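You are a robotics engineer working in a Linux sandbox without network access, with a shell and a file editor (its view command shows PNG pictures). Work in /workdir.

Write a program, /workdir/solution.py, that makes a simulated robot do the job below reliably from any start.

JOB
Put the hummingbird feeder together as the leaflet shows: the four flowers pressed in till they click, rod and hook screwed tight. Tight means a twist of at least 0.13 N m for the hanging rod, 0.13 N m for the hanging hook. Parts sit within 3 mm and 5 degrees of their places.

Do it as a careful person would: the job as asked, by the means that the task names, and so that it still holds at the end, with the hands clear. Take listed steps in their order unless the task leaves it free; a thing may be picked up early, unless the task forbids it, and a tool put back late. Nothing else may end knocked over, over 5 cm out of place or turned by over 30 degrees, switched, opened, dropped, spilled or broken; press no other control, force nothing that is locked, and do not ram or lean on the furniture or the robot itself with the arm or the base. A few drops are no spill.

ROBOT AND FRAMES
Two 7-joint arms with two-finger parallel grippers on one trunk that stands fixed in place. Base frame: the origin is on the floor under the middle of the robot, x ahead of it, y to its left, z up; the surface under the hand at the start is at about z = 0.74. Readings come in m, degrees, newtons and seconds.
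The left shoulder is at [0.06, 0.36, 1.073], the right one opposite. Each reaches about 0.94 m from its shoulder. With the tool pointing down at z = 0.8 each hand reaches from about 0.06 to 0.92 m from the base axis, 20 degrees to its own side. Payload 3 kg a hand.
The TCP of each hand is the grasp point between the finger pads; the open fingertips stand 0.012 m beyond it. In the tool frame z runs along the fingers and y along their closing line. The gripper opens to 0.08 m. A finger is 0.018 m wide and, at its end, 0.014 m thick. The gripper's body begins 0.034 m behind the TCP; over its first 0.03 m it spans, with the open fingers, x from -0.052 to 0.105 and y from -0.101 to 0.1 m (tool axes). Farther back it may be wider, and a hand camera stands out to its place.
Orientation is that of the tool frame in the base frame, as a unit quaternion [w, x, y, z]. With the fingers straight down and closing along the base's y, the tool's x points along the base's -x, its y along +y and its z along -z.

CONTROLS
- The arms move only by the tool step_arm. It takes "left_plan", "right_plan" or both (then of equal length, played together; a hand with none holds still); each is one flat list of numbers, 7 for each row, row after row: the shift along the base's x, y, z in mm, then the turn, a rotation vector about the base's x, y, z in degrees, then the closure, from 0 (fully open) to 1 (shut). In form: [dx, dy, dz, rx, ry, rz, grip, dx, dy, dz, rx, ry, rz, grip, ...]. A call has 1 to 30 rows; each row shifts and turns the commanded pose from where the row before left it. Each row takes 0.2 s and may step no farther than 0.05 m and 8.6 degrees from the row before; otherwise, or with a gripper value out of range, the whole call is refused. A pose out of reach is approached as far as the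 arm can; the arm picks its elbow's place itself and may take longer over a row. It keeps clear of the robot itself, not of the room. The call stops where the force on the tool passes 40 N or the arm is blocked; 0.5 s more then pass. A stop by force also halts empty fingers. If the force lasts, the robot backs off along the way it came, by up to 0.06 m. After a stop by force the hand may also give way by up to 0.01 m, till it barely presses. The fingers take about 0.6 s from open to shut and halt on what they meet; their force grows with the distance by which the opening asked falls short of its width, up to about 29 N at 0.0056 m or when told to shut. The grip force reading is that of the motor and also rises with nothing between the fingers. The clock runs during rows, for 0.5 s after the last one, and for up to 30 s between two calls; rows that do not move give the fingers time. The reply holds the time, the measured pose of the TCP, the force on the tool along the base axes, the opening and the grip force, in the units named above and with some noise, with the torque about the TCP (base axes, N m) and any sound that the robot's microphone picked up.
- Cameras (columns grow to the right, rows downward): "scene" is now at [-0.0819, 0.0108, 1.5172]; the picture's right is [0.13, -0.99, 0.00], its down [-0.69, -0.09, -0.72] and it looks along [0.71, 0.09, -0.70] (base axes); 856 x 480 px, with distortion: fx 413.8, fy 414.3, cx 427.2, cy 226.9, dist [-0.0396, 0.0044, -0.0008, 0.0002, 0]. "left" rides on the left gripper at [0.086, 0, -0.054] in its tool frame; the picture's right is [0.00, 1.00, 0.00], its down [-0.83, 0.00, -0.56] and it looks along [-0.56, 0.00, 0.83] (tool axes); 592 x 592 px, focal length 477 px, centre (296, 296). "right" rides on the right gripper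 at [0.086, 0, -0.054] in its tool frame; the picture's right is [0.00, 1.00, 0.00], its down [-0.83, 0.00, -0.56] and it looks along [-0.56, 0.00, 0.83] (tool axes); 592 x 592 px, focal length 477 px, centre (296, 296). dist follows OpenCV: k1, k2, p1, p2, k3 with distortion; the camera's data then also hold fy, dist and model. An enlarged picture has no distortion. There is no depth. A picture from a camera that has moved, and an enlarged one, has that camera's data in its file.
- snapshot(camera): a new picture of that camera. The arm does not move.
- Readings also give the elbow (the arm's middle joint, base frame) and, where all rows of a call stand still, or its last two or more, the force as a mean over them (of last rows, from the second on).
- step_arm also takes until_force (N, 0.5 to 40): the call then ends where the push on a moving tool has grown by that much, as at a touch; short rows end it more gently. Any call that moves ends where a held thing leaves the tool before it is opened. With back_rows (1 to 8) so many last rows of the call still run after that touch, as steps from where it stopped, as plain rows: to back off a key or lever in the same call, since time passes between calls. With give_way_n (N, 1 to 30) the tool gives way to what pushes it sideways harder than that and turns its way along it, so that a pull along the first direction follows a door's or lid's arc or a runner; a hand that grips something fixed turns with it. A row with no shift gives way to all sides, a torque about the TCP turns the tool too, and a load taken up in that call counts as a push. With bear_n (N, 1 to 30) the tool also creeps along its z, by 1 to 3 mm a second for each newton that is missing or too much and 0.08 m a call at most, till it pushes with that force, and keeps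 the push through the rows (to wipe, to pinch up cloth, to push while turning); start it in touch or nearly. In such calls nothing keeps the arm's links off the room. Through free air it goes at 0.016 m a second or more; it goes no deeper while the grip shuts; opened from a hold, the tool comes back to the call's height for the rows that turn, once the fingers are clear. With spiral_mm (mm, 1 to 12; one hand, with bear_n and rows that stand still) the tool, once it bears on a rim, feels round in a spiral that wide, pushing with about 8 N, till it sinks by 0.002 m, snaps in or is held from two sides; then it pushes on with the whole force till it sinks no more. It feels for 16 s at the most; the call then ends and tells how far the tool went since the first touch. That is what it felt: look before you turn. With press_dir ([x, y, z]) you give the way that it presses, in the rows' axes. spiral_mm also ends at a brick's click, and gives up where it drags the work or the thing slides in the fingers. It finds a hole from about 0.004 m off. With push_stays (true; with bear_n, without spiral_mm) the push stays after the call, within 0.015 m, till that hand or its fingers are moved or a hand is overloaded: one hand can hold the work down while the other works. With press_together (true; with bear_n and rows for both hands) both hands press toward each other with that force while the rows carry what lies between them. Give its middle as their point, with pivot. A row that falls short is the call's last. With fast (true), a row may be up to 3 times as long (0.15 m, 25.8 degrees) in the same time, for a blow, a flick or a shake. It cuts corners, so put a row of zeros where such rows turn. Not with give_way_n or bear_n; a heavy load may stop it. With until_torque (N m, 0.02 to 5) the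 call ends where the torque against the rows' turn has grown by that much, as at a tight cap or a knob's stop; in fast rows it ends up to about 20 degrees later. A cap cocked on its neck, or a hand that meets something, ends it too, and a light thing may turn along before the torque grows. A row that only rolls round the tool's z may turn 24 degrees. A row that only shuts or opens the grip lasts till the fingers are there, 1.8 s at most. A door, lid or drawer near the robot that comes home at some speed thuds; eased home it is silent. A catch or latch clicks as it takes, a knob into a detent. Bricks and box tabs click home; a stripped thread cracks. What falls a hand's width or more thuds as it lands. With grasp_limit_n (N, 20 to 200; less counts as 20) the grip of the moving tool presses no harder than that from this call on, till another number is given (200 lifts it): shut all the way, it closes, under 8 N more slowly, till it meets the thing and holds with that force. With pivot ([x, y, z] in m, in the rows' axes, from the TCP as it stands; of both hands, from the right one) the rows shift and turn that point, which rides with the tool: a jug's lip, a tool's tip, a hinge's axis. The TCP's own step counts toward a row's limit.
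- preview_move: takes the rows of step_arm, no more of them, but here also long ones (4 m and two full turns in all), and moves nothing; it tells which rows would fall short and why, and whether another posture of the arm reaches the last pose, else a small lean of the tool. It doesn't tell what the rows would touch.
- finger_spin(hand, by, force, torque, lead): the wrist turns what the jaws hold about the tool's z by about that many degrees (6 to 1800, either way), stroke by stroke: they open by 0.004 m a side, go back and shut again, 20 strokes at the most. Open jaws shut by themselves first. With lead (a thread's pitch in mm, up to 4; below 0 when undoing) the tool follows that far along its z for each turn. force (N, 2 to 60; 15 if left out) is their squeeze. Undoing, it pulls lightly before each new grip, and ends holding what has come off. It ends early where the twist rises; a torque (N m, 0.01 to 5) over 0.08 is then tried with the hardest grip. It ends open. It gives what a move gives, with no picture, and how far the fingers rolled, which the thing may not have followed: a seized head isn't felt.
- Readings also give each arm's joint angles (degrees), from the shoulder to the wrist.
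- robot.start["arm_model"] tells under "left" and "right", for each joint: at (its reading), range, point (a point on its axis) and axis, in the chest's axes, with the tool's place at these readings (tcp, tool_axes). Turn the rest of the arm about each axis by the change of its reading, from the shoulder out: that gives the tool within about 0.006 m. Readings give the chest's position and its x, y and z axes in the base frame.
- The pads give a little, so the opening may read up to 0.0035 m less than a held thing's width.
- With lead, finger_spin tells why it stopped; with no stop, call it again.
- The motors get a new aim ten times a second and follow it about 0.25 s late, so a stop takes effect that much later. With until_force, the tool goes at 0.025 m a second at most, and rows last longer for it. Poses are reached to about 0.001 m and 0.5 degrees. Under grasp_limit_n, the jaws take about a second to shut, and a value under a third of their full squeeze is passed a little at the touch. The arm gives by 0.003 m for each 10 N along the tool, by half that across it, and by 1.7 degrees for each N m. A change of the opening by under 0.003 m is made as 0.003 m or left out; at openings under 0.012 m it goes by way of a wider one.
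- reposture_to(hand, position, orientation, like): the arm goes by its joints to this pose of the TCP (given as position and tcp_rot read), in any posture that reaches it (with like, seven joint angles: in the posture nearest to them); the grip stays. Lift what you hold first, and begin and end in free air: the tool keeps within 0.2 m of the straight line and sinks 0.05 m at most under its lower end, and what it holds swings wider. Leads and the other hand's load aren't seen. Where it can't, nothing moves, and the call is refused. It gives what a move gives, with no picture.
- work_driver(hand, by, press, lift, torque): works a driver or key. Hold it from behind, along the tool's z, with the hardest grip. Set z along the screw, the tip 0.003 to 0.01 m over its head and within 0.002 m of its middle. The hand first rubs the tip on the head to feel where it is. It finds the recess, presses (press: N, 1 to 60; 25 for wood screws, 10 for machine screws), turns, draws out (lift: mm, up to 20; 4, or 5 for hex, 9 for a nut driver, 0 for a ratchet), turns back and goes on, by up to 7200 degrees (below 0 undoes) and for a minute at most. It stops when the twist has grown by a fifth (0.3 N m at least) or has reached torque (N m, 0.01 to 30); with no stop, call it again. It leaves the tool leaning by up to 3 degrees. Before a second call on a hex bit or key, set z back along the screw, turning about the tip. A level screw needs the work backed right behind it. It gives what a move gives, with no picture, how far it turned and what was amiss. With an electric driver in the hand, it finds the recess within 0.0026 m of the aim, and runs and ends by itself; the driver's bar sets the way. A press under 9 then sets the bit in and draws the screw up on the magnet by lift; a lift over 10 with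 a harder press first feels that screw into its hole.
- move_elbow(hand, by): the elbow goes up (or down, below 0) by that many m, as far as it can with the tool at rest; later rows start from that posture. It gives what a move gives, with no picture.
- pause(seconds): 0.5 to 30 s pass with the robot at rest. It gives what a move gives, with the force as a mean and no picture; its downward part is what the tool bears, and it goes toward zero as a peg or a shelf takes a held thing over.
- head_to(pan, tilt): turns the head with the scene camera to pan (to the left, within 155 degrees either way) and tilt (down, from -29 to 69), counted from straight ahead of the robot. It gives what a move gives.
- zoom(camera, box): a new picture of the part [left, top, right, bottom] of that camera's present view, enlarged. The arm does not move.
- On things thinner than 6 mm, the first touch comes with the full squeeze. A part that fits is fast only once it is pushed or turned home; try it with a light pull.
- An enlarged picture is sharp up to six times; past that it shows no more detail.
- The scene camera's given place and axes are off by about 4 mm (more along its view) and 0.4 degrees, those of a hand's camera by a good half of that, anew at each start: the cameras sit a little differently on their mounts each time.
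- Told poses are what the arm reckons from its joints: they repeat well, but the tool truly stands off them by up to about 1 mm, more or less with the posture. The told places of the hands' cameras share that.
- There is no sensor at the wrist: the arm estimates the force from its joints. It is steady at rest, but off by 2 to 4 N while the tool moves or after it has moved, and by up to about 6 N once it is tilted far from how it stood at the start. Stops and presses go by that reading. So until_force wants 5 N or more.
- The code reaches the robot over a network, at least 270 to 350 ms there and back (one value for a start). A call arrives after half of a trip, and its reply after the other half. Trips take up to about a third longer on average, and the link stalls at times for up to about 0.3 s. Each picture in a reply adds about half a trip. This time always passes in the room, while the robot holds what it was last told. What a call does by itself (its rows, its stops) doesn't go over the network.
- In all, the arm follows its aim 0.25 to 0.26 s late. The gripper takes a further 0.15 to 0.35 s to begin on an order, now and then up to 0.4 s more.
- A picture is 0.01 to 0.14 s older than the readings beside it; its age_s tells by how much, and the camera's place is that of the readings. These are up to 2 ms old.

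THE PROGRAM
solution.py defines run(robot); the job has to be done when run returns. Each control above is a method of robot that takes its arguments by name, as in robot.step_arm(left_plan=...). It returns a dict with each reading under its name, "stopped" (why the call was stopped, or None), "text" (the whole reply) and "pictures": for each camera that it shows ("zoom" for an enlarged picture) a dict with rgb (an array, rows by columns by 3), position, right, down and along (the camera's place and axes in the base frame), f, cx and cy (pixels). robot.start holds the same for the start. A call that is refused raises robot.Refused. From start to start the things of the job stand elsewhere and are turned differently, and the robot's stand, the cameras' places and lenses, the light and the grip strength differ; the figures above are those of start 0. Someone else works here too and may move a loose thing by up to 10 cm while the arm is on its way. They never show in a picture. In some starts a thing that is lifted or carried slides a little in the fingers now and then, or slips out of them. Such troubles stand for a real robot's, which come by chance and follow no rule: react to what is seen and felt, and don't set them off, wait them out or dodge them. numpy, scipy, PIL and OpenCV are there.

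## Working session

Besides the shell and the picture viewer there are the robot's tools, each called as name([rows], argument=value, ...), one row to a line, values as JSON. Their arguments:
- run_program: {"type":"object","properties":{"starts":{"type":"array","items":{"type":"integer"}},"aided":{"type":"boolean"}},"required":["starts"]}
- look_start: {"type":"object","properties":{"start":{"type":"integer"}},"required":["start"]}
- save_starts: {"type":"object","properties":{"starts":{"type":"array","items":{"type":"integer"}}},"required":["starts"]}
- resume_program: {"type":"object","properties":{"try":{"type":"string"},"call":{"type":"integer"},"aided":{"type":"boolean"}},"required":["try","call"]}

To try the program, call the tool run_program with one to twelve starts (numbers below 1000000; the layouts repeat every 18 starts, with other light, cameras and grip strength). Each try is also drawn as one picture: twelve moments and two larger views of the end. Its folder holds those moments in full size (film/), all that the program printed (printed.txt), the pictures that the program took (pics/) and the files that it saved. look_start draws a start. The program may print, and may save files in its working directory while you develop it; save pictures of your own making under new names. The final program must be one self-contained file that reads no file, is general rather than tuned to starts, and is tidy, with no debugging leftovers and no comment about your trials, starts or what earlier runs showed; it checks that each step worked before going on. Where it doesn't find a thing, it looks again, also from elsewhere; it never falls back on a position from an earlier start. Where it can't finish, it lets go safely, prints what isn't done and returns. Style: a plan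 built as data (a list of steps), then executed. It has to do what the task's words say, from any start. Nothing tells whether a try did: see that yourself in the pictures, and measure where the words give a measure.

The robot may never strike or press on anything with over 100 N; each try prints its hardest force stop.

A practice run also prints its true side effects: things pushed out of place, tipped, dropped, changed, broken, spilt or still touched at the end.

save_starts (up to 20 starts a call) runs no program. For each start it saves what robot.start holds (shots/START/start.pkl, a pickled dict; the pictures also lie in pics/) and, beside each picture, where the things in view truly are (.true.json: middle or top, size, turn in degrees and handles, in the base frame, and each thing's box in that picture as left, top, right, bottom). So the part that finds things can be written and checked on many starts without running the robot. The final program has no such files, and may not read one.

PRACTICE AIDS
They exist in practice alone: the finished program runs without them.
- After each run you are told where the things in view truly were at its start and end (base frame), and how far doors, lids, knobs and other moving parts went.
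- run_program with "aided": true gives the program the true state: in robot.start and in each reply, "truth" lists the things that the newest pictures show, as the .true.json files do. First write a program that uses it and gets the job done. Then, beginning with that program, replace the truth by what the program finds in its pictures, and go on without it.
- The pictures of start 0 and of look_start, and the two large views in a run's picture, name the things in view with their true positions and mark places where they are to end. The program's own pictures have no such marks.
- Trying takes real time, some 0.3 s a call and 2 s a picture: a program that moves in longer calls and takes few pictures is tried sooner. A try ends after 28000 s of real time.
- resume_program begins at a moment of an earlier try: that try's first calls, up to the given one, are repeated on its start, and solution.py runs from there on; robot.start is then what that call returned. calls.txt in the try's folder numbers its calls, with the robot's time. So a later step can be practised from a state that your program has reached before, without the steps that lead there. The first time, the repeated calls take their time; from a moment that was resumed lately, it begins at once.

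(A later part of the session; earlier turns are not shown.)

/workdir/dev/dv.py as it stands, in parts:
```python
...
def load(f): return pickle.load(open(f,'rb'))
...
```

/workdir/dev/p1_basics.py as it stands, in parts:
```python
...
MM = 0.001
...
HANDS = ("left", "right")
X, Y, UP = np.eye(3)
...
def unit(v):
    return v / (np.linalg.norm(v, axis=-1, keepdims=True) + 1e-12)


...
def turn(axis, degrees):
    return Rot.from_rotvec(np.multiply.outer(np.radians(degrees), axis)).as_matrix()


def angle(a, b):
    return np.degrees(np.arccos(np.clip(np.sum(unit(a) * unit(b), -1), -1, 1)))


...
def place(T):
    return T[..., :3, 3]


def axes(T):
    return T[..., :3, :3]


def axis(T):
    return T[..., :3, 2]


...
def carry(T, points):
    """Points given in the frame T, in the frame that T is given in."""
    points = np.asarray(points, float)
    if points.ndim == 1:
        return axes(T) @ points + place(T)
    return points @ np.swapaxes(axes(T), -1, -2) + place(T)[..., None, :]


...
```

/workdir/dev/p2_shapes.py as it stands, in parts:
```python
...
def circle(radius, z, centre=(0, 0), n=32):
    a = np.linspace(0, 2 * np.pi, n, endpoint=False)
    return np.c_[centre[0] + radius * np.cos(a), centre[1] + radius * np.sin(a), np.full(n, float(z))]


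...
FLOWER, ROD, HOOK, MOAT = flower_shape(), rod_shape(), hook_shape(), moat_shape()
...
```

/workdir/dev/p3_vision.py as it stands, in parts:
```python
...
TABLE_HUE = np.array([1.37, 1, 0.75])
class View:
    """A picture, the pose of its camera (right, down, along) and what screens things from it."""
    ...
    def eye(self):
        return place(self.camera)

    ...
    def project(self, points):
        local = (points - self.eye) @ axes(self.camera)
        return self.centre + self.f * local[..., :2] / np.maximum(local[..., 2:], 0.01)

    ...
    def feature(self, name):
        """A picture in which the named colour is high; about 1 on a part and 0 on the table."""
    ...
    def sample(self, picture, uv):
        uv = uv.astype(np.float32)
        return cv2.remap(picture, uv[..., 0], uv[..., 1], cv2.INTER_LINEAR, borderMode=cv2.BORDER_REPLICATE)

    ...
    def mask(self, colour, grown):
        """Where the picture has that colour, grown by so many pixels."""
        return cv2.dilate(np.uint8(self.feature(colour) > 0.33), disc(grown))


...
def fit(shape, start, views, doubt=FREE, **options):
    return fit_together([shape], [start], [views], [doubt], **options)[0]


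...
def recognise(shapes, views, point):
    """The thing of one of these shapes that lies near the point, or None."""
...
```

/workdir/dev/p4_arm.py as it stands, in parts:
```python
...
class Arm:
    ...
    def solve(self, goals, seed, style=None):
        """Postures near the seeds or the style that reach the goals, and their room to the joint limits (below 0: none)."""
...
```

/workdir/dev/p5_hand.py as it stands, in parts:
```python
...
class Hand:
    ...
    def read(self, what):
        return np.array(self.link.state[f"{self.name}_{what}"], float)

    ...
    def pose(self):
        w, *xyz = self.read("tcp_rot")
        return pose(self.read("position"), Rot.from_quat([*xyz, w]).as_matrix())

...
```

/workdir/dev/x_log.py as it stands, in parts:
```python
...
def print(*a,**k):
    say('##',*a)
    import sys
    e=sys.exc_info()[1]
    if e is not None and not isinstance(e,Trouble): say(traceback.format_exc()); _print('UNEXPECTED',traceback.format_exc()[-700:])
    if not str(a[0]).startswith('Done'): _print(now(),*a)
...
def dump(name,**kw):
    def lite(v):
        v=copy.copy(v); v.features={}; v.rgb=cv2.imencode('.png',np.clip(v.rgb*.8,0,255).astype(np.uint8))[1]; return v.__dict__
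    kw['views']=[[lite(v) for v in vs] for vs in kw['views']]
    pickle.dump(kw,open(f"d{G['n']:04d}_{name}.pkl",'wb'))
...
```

View /tmp/a.png

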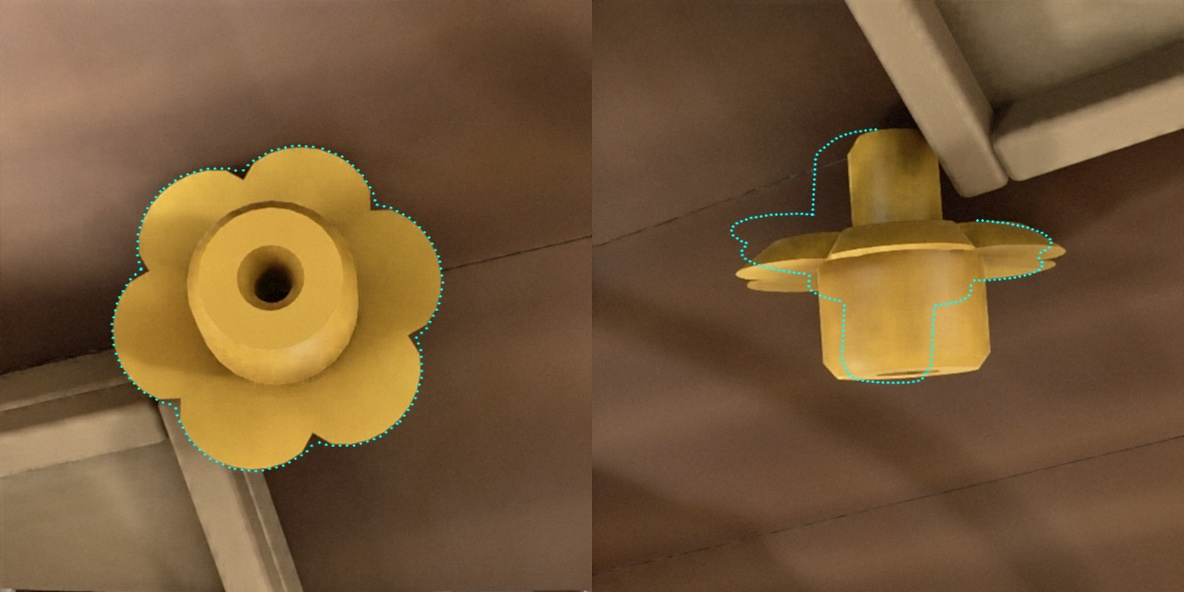

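```bash
cd /workdir; cat dev/mont.py; python3 - <<'EOF'
import cv2,numpy as np,json
r='runs/044_start42/pics/'
import glob
fs=sorted(glob.glob(r+'*_zoom.png'))
print([f[-12:-9] for f in fs][:60])
ims=[]
for n in '019 020 021 022 023 024 026 027 094 095 096 097 099 100 101 102'.split():
    g=glob.glob(r+n+'_*.png')
    if g:
        im=cv2.resize(cv2.imread(g[0]),(300,300)); cv2.putText(im,n,(4,16),0,.6,(255,255,255)); ims.append(im)
while len(ims)%4: ims.append(ims[0]*0)
cv2.imwrite('/tmp/a.png',np.vstack([np.hstack(ims[i:i+4]) for i in range(0,len(ims),4)]))
EOF
```

```text
import sys,cv2,numpy as np,os
def mont(files,out='/workdir/v.png',cols=3,size=592,flip=True):
    ims=[]
    for f in files:
        im=cv2.imread(f) if isinstance(f,str) else f
        if flip: im=im[::-1,::-1].copy()
        s=size/max(im.shape[:2]); im=cv2.resize(im,None,fx=s,fy=s,interpolation=cv2.INTER_AREA)
        c=np.zeros((size,size,3),np.uint8); c[:im.shape[0],:im.shape[1]]=im[:size,:size]
        if isinstance(f,str): cv2.putText(c,os.path.basename(f)[:-4],(5,18),0,0.55,(0,255,0),1)
        ims.append(c)
    while len(ims)%cols: ims.append(np.zeros_like(ims[0]))
    cv2.imwrite(out,np.vstack([np.hstack(ims[i:i+cols]) for i in range(0,len(ims),cols)]))
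if __name__=='__main__':
    mont(sys.argv[4:],cols=int(sys.argv[1]),size=int(sys.argv[2]),flip=sys.argv[3]=='1')
['015', '016', '017', '019', '020', '021', '022', '023', '024', '026', '027', '028', '029', '030', '034', '050', '056', '064', '078', '079', '081', '082', '083', '084', '085', '087', '098', '099', '100', '101', '102', '103', '104', '106', '111', '125', '127', '128', '129', '130', '131', '132', '133', '134', '135', '136', '137', '138', '140', '141', '142', '148', '149', '150', '151', '152', '153', '154', '155', '156']
```

View /tmp/a.png

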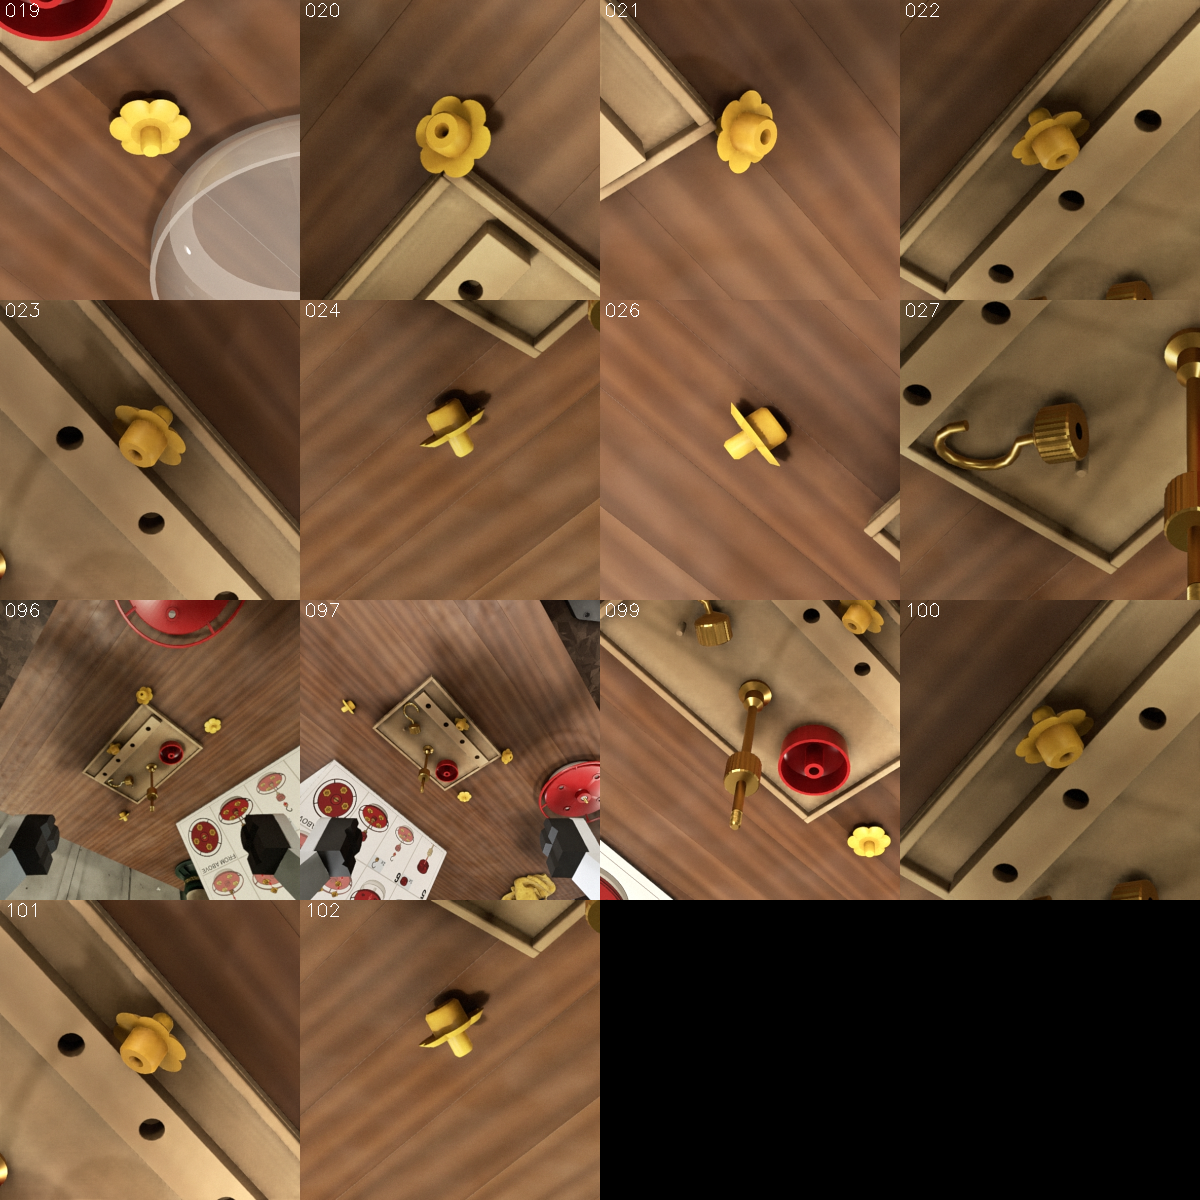

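```bash
cd /workdir; cat runs/044_start42/pics/020_zoom.json; echo; cat > /tmp/f1.py <<'EOF'
exec(open('/workdir/dev/dv.py').read())
import json,re
def pic(f):
    j=json.load(open(f[:-4]+'.json')); rgb=cv2.imread(f)[:,:,::-1]
    return dict(rgb=rgb,f=j['f'],cx=j['cx'],cy=j['cy']),pose(j['position'],np.transpose([j['right'],j['down'],j['along']]))
def ray(v): return unit(axes(v.camera)@np.r_[(v.size/2-v.centre)/v.f,1])
out=[]
for run in sorted(glob.glob('/workdir/runs/04[24]_start*'))[int(sys.argv[1])::2]:
    fs=sorted(glob.glob(run+'/pics/*.png'))
    bl=[]
    for h in HANDS:
        f=[x for x in fs if x.endswith(h+'.png')][2]
        im=cv2.blur(cv2.imread(f)[:400,:,::-1].astype(np.float32),(5,5))+1; bl.append(TABLE_HUE/np.median((im/im[...,1:2]).reshape(-1,3),0))
    k=0;cnt=0
    while k<len(fs)-1:
        if 'zoom' in fs[k] and 'zoom' in fs[k+1]:
            (a,Ta),(b,Tb)=pic(fs[k]),pic(fs[k+1])
            if place(Ta)[2]>1.1 and place(Tb)[2]>1.1 and place(Ta)[1]-place(Tb)[1]>0.1:
                vs=[View(a,Ta,(),bl[0]),View(b,Tb,(),bl[1])]
                P=[np.eye(3)-np.outer(ray(v),ray(v)) for v in vs]; p=np.linalg.solve(sum(P),sum(m@v.eye for m,v in zip(P,vs)))
                k+=2
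                if p[2]>0.79 or vs[0].mask('yellow',0)[200:400,200:400].mean()<.15: continue
                t=recognise({FLOWER},vs,p)
                if t is None: continue
                out.append((fs[k-2],fs[k-1],bl,t.pose)); cnt+=1
                continue
        k+=1
    print(run[-11:],cnt,end=' ',flush=True)
pickle.dump(out,open(f'/tmp/fl{sys.argv[1]}.pkl','wb'))
EOF
export OMP_NUM_THREADS=1 OPENBLAS_NUM_THREADS=1; time (python3 /tmp/f1.py 0 & python3 /tmp/f1.py 1; wait)
```

```text
{"position": [0.5462, 0.1187, 1.1699], "right": [0.7651, 0.644, -0.0014], "down": [0.5338, -0.6329, 0.5608], "along": [0.3601, -0.4298, -0.8281], "f": 2204.5, "cx": 337.6, "cy": 767.8, "age_s": 0.037}
042_start37 3 042_start36 8 042_start39 5 042_start38 4 042_start46 8 042_start43 8 042_start49 8 042_start48 4 042_start50 4 042_start51 11 042_start52 8 042_start53 6 044_start36 8 044_start40 4 044_start41 4 044_start43 4 044_start45 7 044_start42 22 044_start56 4 044_start69 4 044_start44 8 044_start47 4 044_start67 6 044_start71 4 
real	1m2.190s
user	1m45.950s
sys	0m2.511s
```

```bash
cd /workdir; cat > /tmp/f2.py <<'EOF'
exec(open('/workdir/dev/dv.py').read())
import json
def pic(f):
    j=json.load(open(f[:-4]+'.json')); rgb=cv2.imread(f)[:,:,::-1]
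    return dict(rgb=rgb,f=j['f'],cx=j['cx'],cy=j['cy']),pose(j['position'],np.transpose([j['right'],j['down'],j['along']]))
D=load('/tmp/fl0.pkl')+load('/tmp/fl1.pkl')
def hollow(found):
    out=[]
    for v in found.views:
        c=unit(v.eye-place(found.pose))@axis(found.pose)
        if c>0.4:
            inner,ring=(v.sample(v.feature('dark'),v.project(carry(found.pose,np.array([circle(r,23,n=16) for r in rs])*MM))) for rs in ((.5,1,1.5,2),(4.5,5.5)))
            out.append((round(c,2),round(float(np.percentile(inner,80)-np.median(ring)),2)))
    return out
R=[]
for fa,fb,bl,T in D:
    vs=[View(*pic(f),(),b) for f,b in zip((fa,fb),bl)]
    A=fit(FLOWER,T,vs); B=fit(FLOWER,A.pose@pose(UP*25.6*MM,turn(X,180)),vs)
    R.append((fa,A,B))
    if B.support>0.55*A.support or any(h[1]<.4 for h in hollow(A)):
        print(fa[14:25],fa[-12:-9],f"t{angle(axis(A.pose),UP):.0f} {A.score:.2f} {A.support:.0f}",hollow(A),f"| t{angle(axis(B.pose),UP):.0f} {B.score:.2f} {B.support:.0f}",hollow(B))
print(len(R))
EOF
export OMP_NUM_THREADS=1 OPENBLAS_NUM_THREADS=1; python3 /tmp/f2.py | sed 's/np.float64//g'
```

```text
042_start36 019 t178 0.95 285 [] | t2 0.72 173 [((0.68), 0.27), ((0.86), -0.05)]
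042_start36 024 t41 0.96 357 [((0.62), 0.98), ((0.89), 1.83)] | t139 0.90 246 []
042_start36 050 t178 0.95 282 [] | t2 0.72 170 [((0.68), 0.28), ((0.86), -0.04)]
042_start36 053 t41 0.94 344 [((0.62), 0.97), ((0.89), 1.84)] | t139 0.90 246 []
042_start38 018 t41 0.92 328 [((0.88), 1.31), ((0.66), 0.53)] | t139 0.91 257 []
042_start43 018 t1 0.96 368 [((0.72), 1.18), ((0.81), 1.05)] | t178 0.91 263 []
042_start43 020 t1 0.94 349 [((0.89), 1.55), ((0.73), 0.8)] | t179 0.93 274 []
042_start43 022 t1 0.89 308 [((0.76), 1.43), ((0.9), 2.08)] | t179 0.88 236 []
042_start43 024 t0 0.94 344 [((0.92), 2.42), ((0.83), 1.41)] | t179 1.00 304 []
042_start43 090 t1 0.96 370 [((0.72), 1.04), ((0.81), 1.06)] | t178 0.92 264 []
042_start43 093 t1 0.88 303 [((0.76), 1.29), ((0.9), 2.11)] | t179 0.88 234 []
042_start43 182 t1 0.96 359 [((0.81), 1.67), ((0.81), 1.31)] | t179 1.00 307 []
042_start43 202 t1 0.96 371 [((0.72), 1.22), ((0.81), 1.06)] | t179 0.92 265 []
042_start48 018 t1 0.93 342 [((0.89), 1.59), ((0.7), 0.72)] | t178 0.92 278 []
042_start48 020 t7 0.94 338 [((0.92), 1.77), ((0.79), 0.94)] | t172 0.98 296 []
042_start48 022 t178 1.00 304 [] | t2 0.79 230 [((0.93), -0.18), ((0.85), -0.08)]
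042_start50 018 t1 0.96 360 [((0.95), 1.91), ((0.73), 0.92)] | t179 0.93 268 []
042_start50 020 t178 0.99 307 [] | t2 0.77 207 [((0.75), 0.01), ((0.84), -0.05)]
042_start50 022 t179 1.00 306 [] | t1 0.79 226 [((0.9), -0.2), ((0.84), -0.13)]
042_start52 018 t179 0.98 295 [] | t1 0.89 299 [((0.93), 2.09), ((0.78), 1.0)]
042_start52 020 t0 0.95 350 [((0.89), 2.2), ((0.87), 1.58)] | t178 0.97 291 []
042_start52 024 t0 0.96 356 [((0.79), 1.64), ((0.95), 2.61)] | t179 1.00 303 []
042_start52 027 t179 1.00 301 [] | t1 0.79 223 [((0.86), -0.2), ((0.91), -0.19)]
042_start52 048 t1 0.93 335 [((0.93), 2.27), ((0.78), 0.95)] | t179 0.99 296 []
042_start52 051 t0 0.93 338 [((0.89), 2.08), ((0.87), 1.66)] | t178 0.96 280 []
042_start52 053 t1 0.95 349 [((0.79), 1.6), ((0.95), 2.57)] | t179 1.00 305 []
042_start52 055 t179 1.00 305 [] | t1 0.79 224 [((0.86), -0.21), ((0.91), -0.18)]
044_start36 020 t178 0.95 278 [] | t2 0.72 172 [((0.68), 0.33), ((0.87), -0.04)]
044_start36 025 t41 0.94 345 [((0.62), 0.98), ((0.89), 1.89)] | t139 0.90 247 []
044_start36 051 t178 0.95 281 [] | t2 0.72 175 [((0.68), 0.32), ((0.87), -0.05)]
044_start36 054 t41 0.94 348 [((0.62), 0.91), ((0.89), 1.94)] | t139 0.90 247 []
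044_start41 018 t1 0.93 329 [((0.91), 2.28), ((0.84), 1.61)] | t179 0.95 271 []
044_start41 020 t1 0.97 371 [((0.75), 1.26), ((0.91), 2.23)] | t179 0.99 308 []
044_start41 022 t179 0.98 309 [] | t1 0.77 216 [((0.7), 0.2), ((0.87), -0.13)]
044_start41 025 t42 0.89 319 [((0.45), 0.28)] | t138 0.49 -9 []
044_start43 017 t1 0.95 350 [((0.89), 1.51), ((0.73), 0.78)] | t179 0.93 278 []
044_start43 020 t1 0.96 368 [((0.72), 1.17), ((0.81), 1.06)] | t179 0.91 262 []
044_start43 022 t0 0.94 342 [((0.92), 2.47), ((0.83), 1.2)] | t179 0.99 300 []
044_start43 024 t1 0.90 310 [((0.76), 1.35), ((0.9), 2.14)] | t179 0.88 234 []
044_start45 020 t1 0.99 377 [((0.92), 2.27), ((0.83), 1.47)] | t179 1.00 305 []
044_start45 022 t179 1.00 302 [] | t1 0.79 224 [((0.86), -0.2), ((0.91), -0.25)]
044_start56 022 t42 0.97 362 [((0.88), 1.12), ((0.65), 0.84)] | t138 0.90 247 []
044_start69 017 t2 0.96 357 [((0.88), 1.95), ((0.83), 1.29)] | t178 1.00 303 []
044_start69 020 t2 0.94 366 [((0.75), 1.31), ((0.82), 1.23)] | t177 0.94 270 []
044_start69 022 t1 0.95 344 [((0.84), 1.74), ((0.91), 2.32)] | t179 0.99 298 []
044_start69 027 t178 1.00 315 [] | t2 0.77 214 [((0.75), 0.34), ((0.93), -0.14)]
042_start37 018 t0 0.94 342 [((0.86), 1.87), ((0.89), 1.87)] | t179 1.00 304 []
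042_start37 020 t1 0.98 376 [((0.68), 0.83), ((0.84), 1.09)] | t179 0.92 261 []
042_start39 020 t42 0.98 382 [((0.73), 1.03), ((0.9), 1.28)] | t138 0.95 280 []
042_start39 022 t42 0.91 360 [((0.46), 0.21)] | t142 0.37 -94 []
042_start39 024 t179 0.93 267 [] | t1 0.71 161 [((0.88), -0.14), ((0.7), -0.11)]
042_start39 027 t42 0.95 363 [((0.71), 1.05), ((0.84), 1.83)] | t139 0.89 247 []
042_start46 020 t1 0.98 374 [((0.92), 1.93), ((0.8), 1.08)] | t179 1.00 308 []
042_start46 023 t1 0.95 348 [((0.96), 2.16), ((0.77), 0.96)] | t179 0.95 284 []
042_start46 025 t1 0.90 312 [((0.78), 1.37), ((0.93), 2.29)] | t178 0.89 244 []
042_start46 055 t1 0.98 373 [((0.92), 2.08), ((0.8), 1.07)] | t179 1.00 304 []
042_start46 057 t1 0.94 345 [((0.96), 2.13), ((0.77), 0.99)] | t179 0.95 283 []
042_start46 059 t1 0.90 315 [((0.77), 1.51), ((0.93), 2.23)] | t179 0.88 240 []
042_start49 018 t1 0.98 380 [((0.71), 1.09), ((0.82), 1.22)] | t179 0.92 262 []
042_start49 020 t1 0.96 353 [((0.83), 1.85), ((0.9), 2.03)] | t179 0.99 301 []
042_start49 022 t1 0.95 348 [((0.89), 2.19), ((0.86), 1.7)] | t179 0.99 298 []
042_start49 024 t179 0.99 316 [] | t1 0.77 218 [((0.94), -0.37), ((0.72), -0.01)]
042_start49 054 t1 0.98 374 [((0.71), 1.11), ((0.82), 1.22)] | t179 0.92 261 []
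042_start49 057 t1 0.95 350 [((0.82), 1.85), ((0.9), 1.97)] | t179 0.99 299 []
042_start49 059 t179 0.99 321 [] | t1 0.77 216 [((0.94), -0.28), ((0.72), 0.04)]
042_start49 061 t1 0.95 345 [((0.88), 2.12), ((0.87), 1.78)] | t179 1.00 304 []
042_start51 017 t1 1.00 383 [((0.88), 1.89), ((0.82), 1.31)] | t179 1.00 302 []
042_start51 020 t1 0.99 404 [((0.74), 1.0), ((0.81), 1.31)] | t179 0.99 307 []
042_start51 022 t179 1.00 318 [] | t1 0.78 218 [((0.75), -0.05), ((0.92), -0.3)]
042_start51 024 t1 0.94 339 [((0.84), 1.9), ((0.91), 2.4)] | t179 1.00 305 []
042_start51 055 t1 0.99 381 [((0.88), 1.81), ((0.82), 1.28)] | t179 1.00 305 []
042_start51 058 t1 0.98 398 [((0.74), 1.05), ((0.81), 1.26)] | t179 1.00 310 []
042_start51 060 t179 1.00 317 [] | t1 0.78 217 [((0.75), -0.09), ((0.92), -0.28)]
042_start51 062 t1 0.94 337 [((0.84), 1.95), ((0.91), 2.49)] | t179 1.00 305 []
042_start51 125 t1 0.98 403 [((0.74), 1.08), ((0.81), 1.23)] | t179 0.99 308 []
042_start51 127 t179 1.00 314 [] | t1 0.78 217 [((0.75), -0.11), ((0.92), -0.3)]
042_start51 130 t0 0.94 339 [((0.84), 1.67), ((0.91), 2.36)] | t179 1.00 304 []
042_start53 017 t29 0.94 342 [((0.74), 1.1), ((0.96), 1.43)] | t151 0.94 271 []
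042_start53 020 t1 0.93 340 [((0.72), 1.16), ((0.88), 1.87)] | t179 0.95 276 []
042_start53 022 t1 0.89 304 [((0.87), 1.91), ((0.82), 1.33)] | t178 0.90 247 []
042_start53 024 t41 0.96 363 [((0.95), 1.82), ((0.62), 1.37)] | t139 0.88 239 []
042_start53 165 t176 0.89 240 [] | t4 0.69 151 [((0.85), 0.0), ((0.8), -0.05)]
042_start53 176 t29 0.94 344 [((0.74), 1.11), ((0.96), 1.45)] | t151 0.94 273 []
044_start40 018 t1 0.96 359 [((0.88), 2.08), ((0.89), 2.15)] | t177 0.97 284 []
044_start40 020 t43 0.87 289 [((0.7), 0.94), ((0.89), 2.05)] | t137 0.80 185 []
044_start42 017 t178 0.97 293 [] | t2 0.79 227 [((0.87), -0.16), ((0.74), -0.02)]
044_start42 020 t41 0.96 360 [((0.89), 1.24), ((0.65), 0.81)] | t139 0.91 254 []
044_start42 081 t41 0.79 223 [((0.87), 1.65), ((0.95), 1.5)] | t141 0.86 219 []
044_start42 136 t141 0.83 202 [] | t41 0.75 195 [((0.87), 1.7), ((0.95), 1.35)]
044_start42 206 t41 0.77 206 [((0.87), 1.64), ((0.94), 1.52)] | t141 0.85 211 []
044_start42 254 t41 0.70 151 [((0.87), 1.62), ((0.94), 1.24)] | t141 0.81 189 []
044_start42 306 t141 0.85 212 [] | t41 0.77 210 [((0.87), 1.57), ((0.95), 1.43)]
044_start42 345 t141 0.86 218 [] | t40 0.78 217 [((0.86), 1.63), ((0.95), 1.64)]
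044_start42 439 t141 0.83 202 [] | t40 0.77 203 [((0.86), 1.59), ((0.95), 1.43)]
044_start42 517 t41 0.74 181 [((0.86), 1.56), ((0.95), 1.55)] | t141 0.88 231 []
044_start44 020 t2 0.94 343 [((0.78), 1.45), ((0.86), 2.02)] | t177 0.95 282 []
044_start44 022 t2 0.86 276 [((0.86), 2.0), ((0.9), 2.02)] | t177 0.96 281 []
044_start44 025 t41 0.86 292 [((0.47), 0.13)] | t139 0.46 -28 []
044_start44 061 t2 0.93 334 [((0.78), 1.52), ((0.86), 1.96)] | t177 0.95 280 []
044_start44 064 t2 0.86 276 [((0.87), 2.05), ((0.9), 2.08)] | t177 0.97 285 []
044_start44 066 t41 0.86 290 [((0.46), 0.1)] | t140 0.46 -29 []
044_start47 017 t1 0.99 382 [((0.86), 1.89), ((0.87), 1.51)] | t178 1.00 304 []
044_start47 020 t1 0.97 359 [((0.83), 1.8), ((0.92), 2.3)] | t179 1.00 302 []
044_start47 022 t179 1.00 308 [] | t2 0.79 228 [((0.76), 0.04), ((0.93), -0.3)]
044_start47 027 t179 1.00 322 [] | t1 0.79 239 [((0.74), 0.06), ((0.77), 0.11)]
044_start67 021 t1 0.96 351 [((0.83), 1.82), ((0.9), 1.97)] | t179 1.00 302 []
044_start67 023 t2 0.99 380 [((0.72), 1.07), ((0.83), 1.15)] | t178 0.90 248 []
044_start67 025 t1 0.97 359 [((0.89), 2.17), ((0.87), 1.75)] | t179 0.99 301 []
044_start67 028 t179 1.00 323 [] | t1 0.78 219 [((0.95), -0.25), ((0.73), -0.05)]
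044_start67 097 t1 0.97 359 [((0.83), 1.88), ((0.9), 2.11)] | t179 1.00 302 []
044_start67 099 t1 0.99 390 [((0.72), 1.07), ((0.83), 1.17)] | t178 0.90 249 []
044_start71 018 t1 0.91 323 [((0.72), 1.25), ((0.88), 1.85)] | t178 0.91 255 []
044_start71 020 t29 0.83 253 [((0.74), 1.16), ((0.96), 1.44)] | t151 0.92 260 []
044_start71 022 t2 0.86 276 [((0.87), 1.93), ((0.83), 1.5)] | t177 0.87 225 []
044_start71 024 t41 0.93 339 [((0.95), 1.7), ((0.63), 1.63)] | t140 0.81 197 []
156
```

```bash
cd /workdir; grep -n "~" runs/044_start44/log.txt | grep -v "until_force" | cut -c1-260; grep -n -B12 -A8 "40 N\|limit\|blocked" runs/044_start44/log.txt | cut -c1-220 | head -60; for s in 36 43 41 44 45 47 56 67 69 71; do echo == $s; grep -A1 " lean " runs/044_start$s/log.txt | grep -v "^--" | cut -c14-120 | sed 's/  */ /g' | paste - - | cut -c1-170; grep "push 16\|push 23" runs/044_start$s/log.txt | awk '{printf "%s %s spin %s; ", $(NF-19), $(NF-15),$(NF-13)}'; echo; done
```

```text
25:[  38   53.1]    ~ reposture_to left {} stopped (left hand): the held thing left the tool F [-0.5, 0.4, -1.0] at [698.7, 158.3, 863.4]
48-[  65   87.2]  overlook  -> (array([0.62, 0.08]), [True, True])
49-[  65   87.2]  find_feeder  -> (False, [])
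50-[  70   95.3]   travel right -> [644.9, -415.9, 1114.8] t0 az-100 q[3, 5, -9, 105, 1, 69, -86]
51-[  71   98.5]   travel left -> [506.9, -119.6, 1115.5] t0 az150 q[36, 18, 12, 88, -4, 74, 19]
52-[  73   98.5]  overlook  -> (array([ 0.68, -0.22]), [True, True])
53-[  73   98.5]  find_feeder  -> (False, [])
54-[  75   98.5]  add hook -> [837.0, -157.3, 752.5] t97.7 h-176
55-[  75   98.5] pickup  -> left mount hold0 cost 1.4 [707.4, 159.1, 740.0] t0.0 h-1
56-[  77  107.0] travel left -> [715.7, 156.3, 839.0] t10 az164 q[16, 46, 2, 83, -2, 62, 2]
57-[  78  107.0] sight left dish v1s5 1.00 moved(tool) [1.0, -1.1, 0.0] 0.3deg [706.0, 158.5, 740.2] t0.3 h-1
58-[  82  115.5] take dish -> 13.2
59-[  84  120.4] travel left -> [556.7, 179.4, 803.4] t10 az120 q[19, 27, 2, 125, -12, 37, -29]
60:[  85  122.1]   ~ step_arm left {'until_force': 6} stops so far: 1, the hardest at 40 N | stopped in row 2 (left hand): the force on the tool passed its limit at 40 N (the readings are from after the s F [-0.1, 1.1, -
61-[  88  125.0] sight left dish v1s5 1.00 moved(tool) [0.1, 0.3, 0.1] 0.0deg [556.2, 180.3, 740.0] t0.0 h-0
62-[  88  125.0] ## Done: set the dish out
63-[  88  125.0] ===== 1 put the cover on the dish
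64-[  88  125.0]  pickup  -> left mount hold0 cost 1.4 [726.5, 361.0, 740.0] t0.0 h-0
65-[  92  132.7]  travel left -> [734.7, 361.1, 818.9] t10 az180 q[1, 46, -1, 87, 1, 58, -1]
66-[  93  132.7]  sight left cover v1s5 0.93 moved(tool) [1.6, -0.4, 0.5] 0.2deg [724.9, 360.6, 739.8] t0.2 h-0
67-[  97  141.2]  take cover -> 29.4
68-[  99  143.8]  sight left cover v1s1 0.85 moved(tool) [0.1, -0.1, 0.3] 0.2deg [724.6, 360.3, 789.4] t0.3 h0
--
75-[ 112  163.7]  sight left cover v1s5 0.90 moved(tool) [0.2, -0.0, 0.2] 0.2deg [555.4, 180.8, 767.8] t0.2 h-60
76-[ 112  163.7] ## Done: put the cover on the dish
77-[ 112  163.7] ===== 2 press in flower 1
78-[ 112  163.7]  pickup  -> right mount hold0 cost 1.2 [761.1, -173.9, 748.1] t1.6 h-147
79-[ 115  172.8]  travel right -> [760.8, -164.6, 825.1] t10 az-103 q[18, 52, -1, 76, -11, 57, -54]
80-[ 116  172.8]  sight right flower v1s5 0.98 moved(tool) [1.0, 2.2, -0.6] 1.2deg [758.5, -174.2, 748.8] t0.4 h-147
81-[ 120  180.3]  take flower -> 14.3
82-[ 122  183.0]  sight right flower v1s1 0.96 moved(tool) [-1.6, -0.2, 3.5] 0.4deg [758.5, -173.3, 794.8] t0.8 h-148
83-[ 126  194.7]  travel right -> [509.0, 155.6, 824.7] t11 az-105 q[44, 47, 7, 84, -11, 60, -19]
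84-[ 126  194.7]  lookout right -> cost 3.4
85-[ 128  200.0]  travel left -> [614.7, 337.1, 922.3] t18 az60 q[-7, 17, 6, 118, 16, 56, -132]
86-[ 130  200.0]  compare flower 0.80 0.90 part [509.3, 155.5, 792.2] t1.0 h-150 by [0.1, -0.8, 0.2] base [555.9, 180.4, 768.0] t0.2 h-60 by [0.4, -0.2, 0.1]
87:[ 134  208.1]    ~ step_arm right {'until_force': 6} stops so far: 1, the hardest at 40 N | stopped in row 3 (right hand): force F [-0.6, -0.6, 3.3] at [510.3, 154.1, 802.8]
88-[ 134  208.1] insert  -> load [510.5, 154.7, 770.3] t0.1 h-150 seat [511.0, 154.2, 769.9] t0.0 h-150
89:[ 135  210.3]   ~ step_arm right {'until_force': 18} heard: snap | stops so far: 1, the hardest at 40 N | stopped in row 7 (right hand): force F [-0.4, -0.4, 3.0] at [510.8, 154.5, 801.5]
90-[ 137  213.7] ## Done: press in flower 1
91-[ 137  213.7] ===== 3 press in flower 2
92-[ 137  213.7]  pickup  -> right mount hold0 cost 1.5 [636.9, -119.9, 740.1] t1.4 h-166
93-[ 138  218.0]  travel right -> [651.9, -114.8, 816.8] t19 az-166 q[19, 45, 4, 87, 0, 67, 8]
94-[ 139  218.0]  sight right flower v1s5 0.97 moved(tool) [2.3, -0.9, -0.7] 1.2deg [635.0, -121.3, 741.5] t0.4 h-166
95-[ 143  226.4]  take flower -> 14.6
96-[ 145  229.1]  sight right flower v1s1 0.99 moved(tool) [-0.4, -0.3, 0.8] 1.5deg [635.2, -121.4, 790.5] t1.9 h-166
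97-[ 148  235.6]  travel right -> [581.9, 135.5, 821.8] t20 az-74 q[46, 56, 2, 67, -19, 70, -50]
98-[ 148  235.6]  lookout right -> cost 3.6
99-[ 149  238.2]  travel left -> [737.7, 294.4, 893.0] t26 az45 q[-6, 47, 9, 74, 12, 78, -138]
100-[ 151  238.2]  compare flower 0.83 0.84 part [581.7, 136.0, 792.1] t0.9 h-75 by [0.1, 0.4, -0.3] base [556.0, 180.3, 767.9] t0.2 h-59 by [0.1, -0.1, -0.0]
101:[ 154  244.7]    ~ step_arm right {'until_force': 6} stops so far: 1, the hardest at 40 N | stopped in row 3 (right hand): force F [0.7, -1.4, 3.8] at [582.8, 135.4, 800.5]
102-[ 154  244.7] insert  -> load [582.4, 135.5, 770.7] t0.2 h-75 seat [582.3, 135.4, 769.9] t0.0 h-75
103:[ 155  246.9]   ~ step_arm right {'until_force': 18} heard: snap | stops so far: 1, the hardest at 40 N | stopped in row 7 (right hand): force F [0.7, -2.0, 3.1] at [583.5, 136.2, 799.2]
104-[ 157  249.8] ## Done: press in flower 2
105-[ 157  249.8] ===== 4 press in flower 3
106-[ 157  249.8]  pickup  -> left mount hold0 cost 3.4 [717.7, 1.8, 750.3] t40.7 h27
107-[ 160  258.6]  travel left -> [736.6, 22.3, 824.9] t19 az-15 q[11, 54, 17, 77, 6, 45, -180]
108-[ 161  258.6]  sight left flower v1s5 0.90 moved(tool) [-2.6, 2.0, 0.1] 4.9deg [715.0, -0.2, 750.5] t39.6 h27
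109-[ 165  266.1]  take flower -> 14.0
110-[ 167  268.8]  sight left flower v1s1 0.99 moved(tool) [0.2, -0.1, 0.8] 4.9deg [714.3, -0.3, 799.3] t43.4 h27
111-[ 170  278.8]  travel left -> [531.6, 218.0, 825.6] t45 az106 q[30, 31, -2, 115, -32, 71, -26]
112-[ 170  278.8]  lookout left -> cost 8.9
== 36
 lean -> 16 F [-2.6 -3.2 16.1] z 889.5	 turned F [-1.2 -1. 13.2] T [0.04 0.03 0.01] z 887.4 open 20.0
 lean -> 23 F [-3.6 -2.8 20. ] z 886.5	 turned F [ 0.2 -0.4 17.5] T [-0.04 -0.06 0.2 ] z 886.4 open 20.0
 lean -> 16 F [-3. -3.2 18.8] z 968.3	 turned F [ 0.5 -2. 17.2] T [0.02 0.07 0.11] z 968.0 open 3.7
 lean -> 23 F [-0.2 -4.5 16.7] z 963.5	 turned F [ 0.5 -0.5 15.1] T [-0.12 -0.22 0.08] z 963.2 open 3.7
590.4] -> spin push; 608.6] -> spin push; 974.5] -> spin push; 989.2] -> spin push; 
== 43
 lean -> 16 F [-3.3 -6.5 16.4] z 889.8	 turned F [ 1.4 0.2 11.5] T [-0.11 0.25 0.14] z 887.2 open 19.8
 lean -> 23 F [-3.7 -4.5 22.1] z 887.9	 turned F [-1.7 -3.5 17.4] T [ 0.38 -0.21 -0.03] z 886.7 open 19.5
 lean -> 16 F [-2.3 -6.4 13.9] z 967.5	 turned F [ 0.2 0.6 12.1] T [0.01 0.15 0.16] z 966.3 open 3.7
 lean -> 23 F [-2.1 -4.8 18.8] z 963.4	 turned F [-0.1 -1.4 19.8] T [0.12 0.05 0.14] z 963.7 open 3.5
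527.3] -> spin push; 546.4] -> spin push; 893.9] -> spin push; 913.5] -> spin push; 
== 41
 lean -> 16 F [-4.7 -5.5 15.5] z 889.7	 turned F [-2.3 -1.1 12.1] T [-0.17 0.08 0.34] z 887.7 open 19.8
 lean -> 23 F [-5.6 -6.5 23.2] z 887.2	 turned F [-1.1 -3.4 21.6] T [-0.09 0.22 0.14] z 887.0 open 19.8
 lean -> 16 F [-2.9 -5.1 15.1] z 969.1	 turned F [-4.3 -4. 13.9] T [0.04 0.13 0.17] z 969.2 open 3.8
 lean -> 16 F [-5.3 -2.7 14.1] z 967.7	 turned F [-1.4 3.1 11.6] T [-0.28 -0.03 0.09] z 966.8 open 3.8
 lean -> 23 F [-6.3 -4.5 20.8] z 965.4	 turned F [-2.1 -0.5 16.3] T [0.13 0.04 0.21] z 964.8 open 3.5
561.5] -> spin push; 580.9] -> spin push; 910.8] -> spin push; 969.0] -> spin push; 989.4] -> spin push; 
== 44
 lean -> 16 F [-3.5 -5.5 15.7] z 890.3	 turned F [ 2.1 0.7 12.5] T [-0.15 0.12 0.11] z 888.2 open 19.7
 lean -> 23 F [-0.2 -3.8 20.1] z 887.1	 turned F [ 0.4 -1.3 21.1] T [0.14 0.24 0.25] z 887.3 open 19.7
 lean -> 16 F [-2.2 -2.4 16.3] z 968.5	 turned F [-0.4 0.1 14.2] T [ 0.09 -0.02 0.11] z 967.7 open 3.8
 lean -> 23 F [-4.4 -4.7 20.9] z 968.2	 turned F [ 0.5 3.5 16. ] T [-0.16 -0.13 0.16] z 966.3 open 3.8
659.5] -> spin push; 678.7] -> spin push; 1108.7] -> spin push; 1124.7] -> spin push; 
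== 45
 lean -> 16 F [-2.6 -6.5 18.2] z 890.0	 turned F [-1. -1.7 12.9] T [ 0.09 -0.04 0.12] z 889.0 open 19.8
 lean -> 23 F [-6.1 -6.6 20.7] z 887.6	 turned F [-1.1 -1.9 18.8] T [0.12 0.07 0.3 ] z 886.7 open 19.5
 lean -> 16 F [-2.4 -4.9 15.2] z 967.9	 turned F [ 0.2 -1. 12.9] T [-0.09 0.02 0.1 ] z 967.4 open 3.6
 lean -> 23 F [-2.6 -5.4 21.2] z 966.8	 turned F [-1.6 -0.8 17.7] T [-0.04 0.06 0.28] z 966.4 open 3.6
737.8] -> spin push; 756.3] -> spin push; 1163.8] -> spin push; 1178.3] -> spin push; 
== 47
 lean -> 16 F [-5.1 -4.9 16. ] z 890.2	 turned F [-1.2 -2.2 14. ] T [-0.06 -0.02 0.06] z 889.4 open 19.8
 lean -> 23 F [-3.7 -5.6 21.1] z 889.7	 turned F [-0.1 -0.2 16.5] T [-0.07 0.07 0.28] z 886.7 open 19.8
 lean -> 16 F [-2. 1.4 16.1] z 967.8	 turned F [ 1.4 0.7 12.6] T [-0.21 0.08 0.16] z 967.0 open 3.7
 lean -> 23 F [-4.6 2.5 19.4] z 965.9	 turned F [ 0.7 2.9 13.5] T [-0.49 0.06 0.3 ] z 965.0 open 3.7
551.5] -> spin push; 569.5] -> spin push; 881.1] -> spin push; 896.6] -> spin push; 
== 56
 lean -> 16 F [-7. 3.1 18.5] z 889.9	 turned F [ 1.1 -1.7 10.6] T [-0.15 0.24 0.2 ] z 887.9 open 19.8
 lean -> 23 F [-5.6 2. 23.8] z 889.4	 turned F [ 1.7 -1.3 15. ] T [ 0.07 -0.28 0.17] z 886.6 open 19.5
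 lean -> 16 F [-2. -2.4 13.6] z 967.6	 turned F [ 0.1 1.2 11.4] T [0.14 0. 0.1 ] z 966.5 open 3.7
 lean -> 23 F [-4.5 -4.2 22.8] z 967.2	 turned F [-2.7 0.7 20.8] T [-0.14 0.01 0.24] z 965.6 open 3.7
512.9] -> spin push; 527.5] -> spin push; 893.5] -> spin push; 908.6] -> spin push; 
== 67
 lean -> 16 F [-3. -6. 15.5] z 890.0	 turned F [-1.2 0.1 12.3] T [-0.13 -0.2 0.02] z 889.1 open 19.7
 lean -> 23 F [-3.7 -4.7 19.8] z 889.3	 turned F [-0.2 -1.1 15.5] T [ 0.16 -0.07 0.18] z 886.7 open 20.0
 lean -> 16 F [-2. -5. 15.2] z 966.9	 turned F [-0.5 -1.6 12.5] T [ 0.17 -0.09 0.05] z 966.6 open 3.8
 lean -> 23 F [-1.4 -5.3 20.2] z 966.7	 turned F [ 1.5 -0.4 16.4] T [ 0.02 -0.04 0.14] z 966.1 open 3.8
596.9] -> spin push; 615.8] -> spin push; 930.1] -> spin push; 945.7] -> spin push; 
== 69
 lean -> 16 F [-3.7 -6.2 16. ] z 889.5	 turned F [-0.5 -1.6 12.3] T [0.01 0. 0.17] z 887.6 open 19.9
 lean -> 23 F [-3.1 -4.1 18. ] z 886.3	 turned F [-1.2 -3.4 17.6] T [-0.16 0.06 0.23] z 886.5 open 19.9
 lean -> 16 F [ 0. -5.4 16.4] z 967.9	 turned F [-1.7 -2.7 14.4] T [ 0.18 -0.18 0.14] z 967.8 open 3.8
 lean -> 23 F [-2.4 -4.6 15.1] z 963.0	 turned F [-0.2 -2.9 13.9] T [0.22 0.05 0.13] z 962.5 open 4.6
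539.2] -> spin push; 553.5] -> spin push; 847.1] -> spin push; 862.3] -> spin push; 
== 71
 lean -> 16 F [-4.5 -4.2 14.2] z 889.8	 turned F [-0.4 -0.6 11.9] T [ 0.18 -0.18 0.11] z 888.4 open 19.8
 lean -> 23 F [-3.8 -1.4 17.9] z 888.0	 turned F [-1.3 0.2 13.9] T [ 0.17 -0.26 0.23] z 886.6 open 20.0
 lean -> 16 F [-3. -2.8 13. ] z 967.7	 turned F [ 2.2 0.2 11.6] T [0.23 0.12 0.2 ] z 966.8 open 3.8
 lean -> 23 F [-2.2 -3.7 19.3] z 962.8	 turned F [-1.5 -0.2 18.9] T [-0.21 0.36 0.1 ] z 963.0 open 4.2
501.1] -> spin push; 519.6] -> spin push; 882.6] -> spin push; 897.9] -> spin push; 
```

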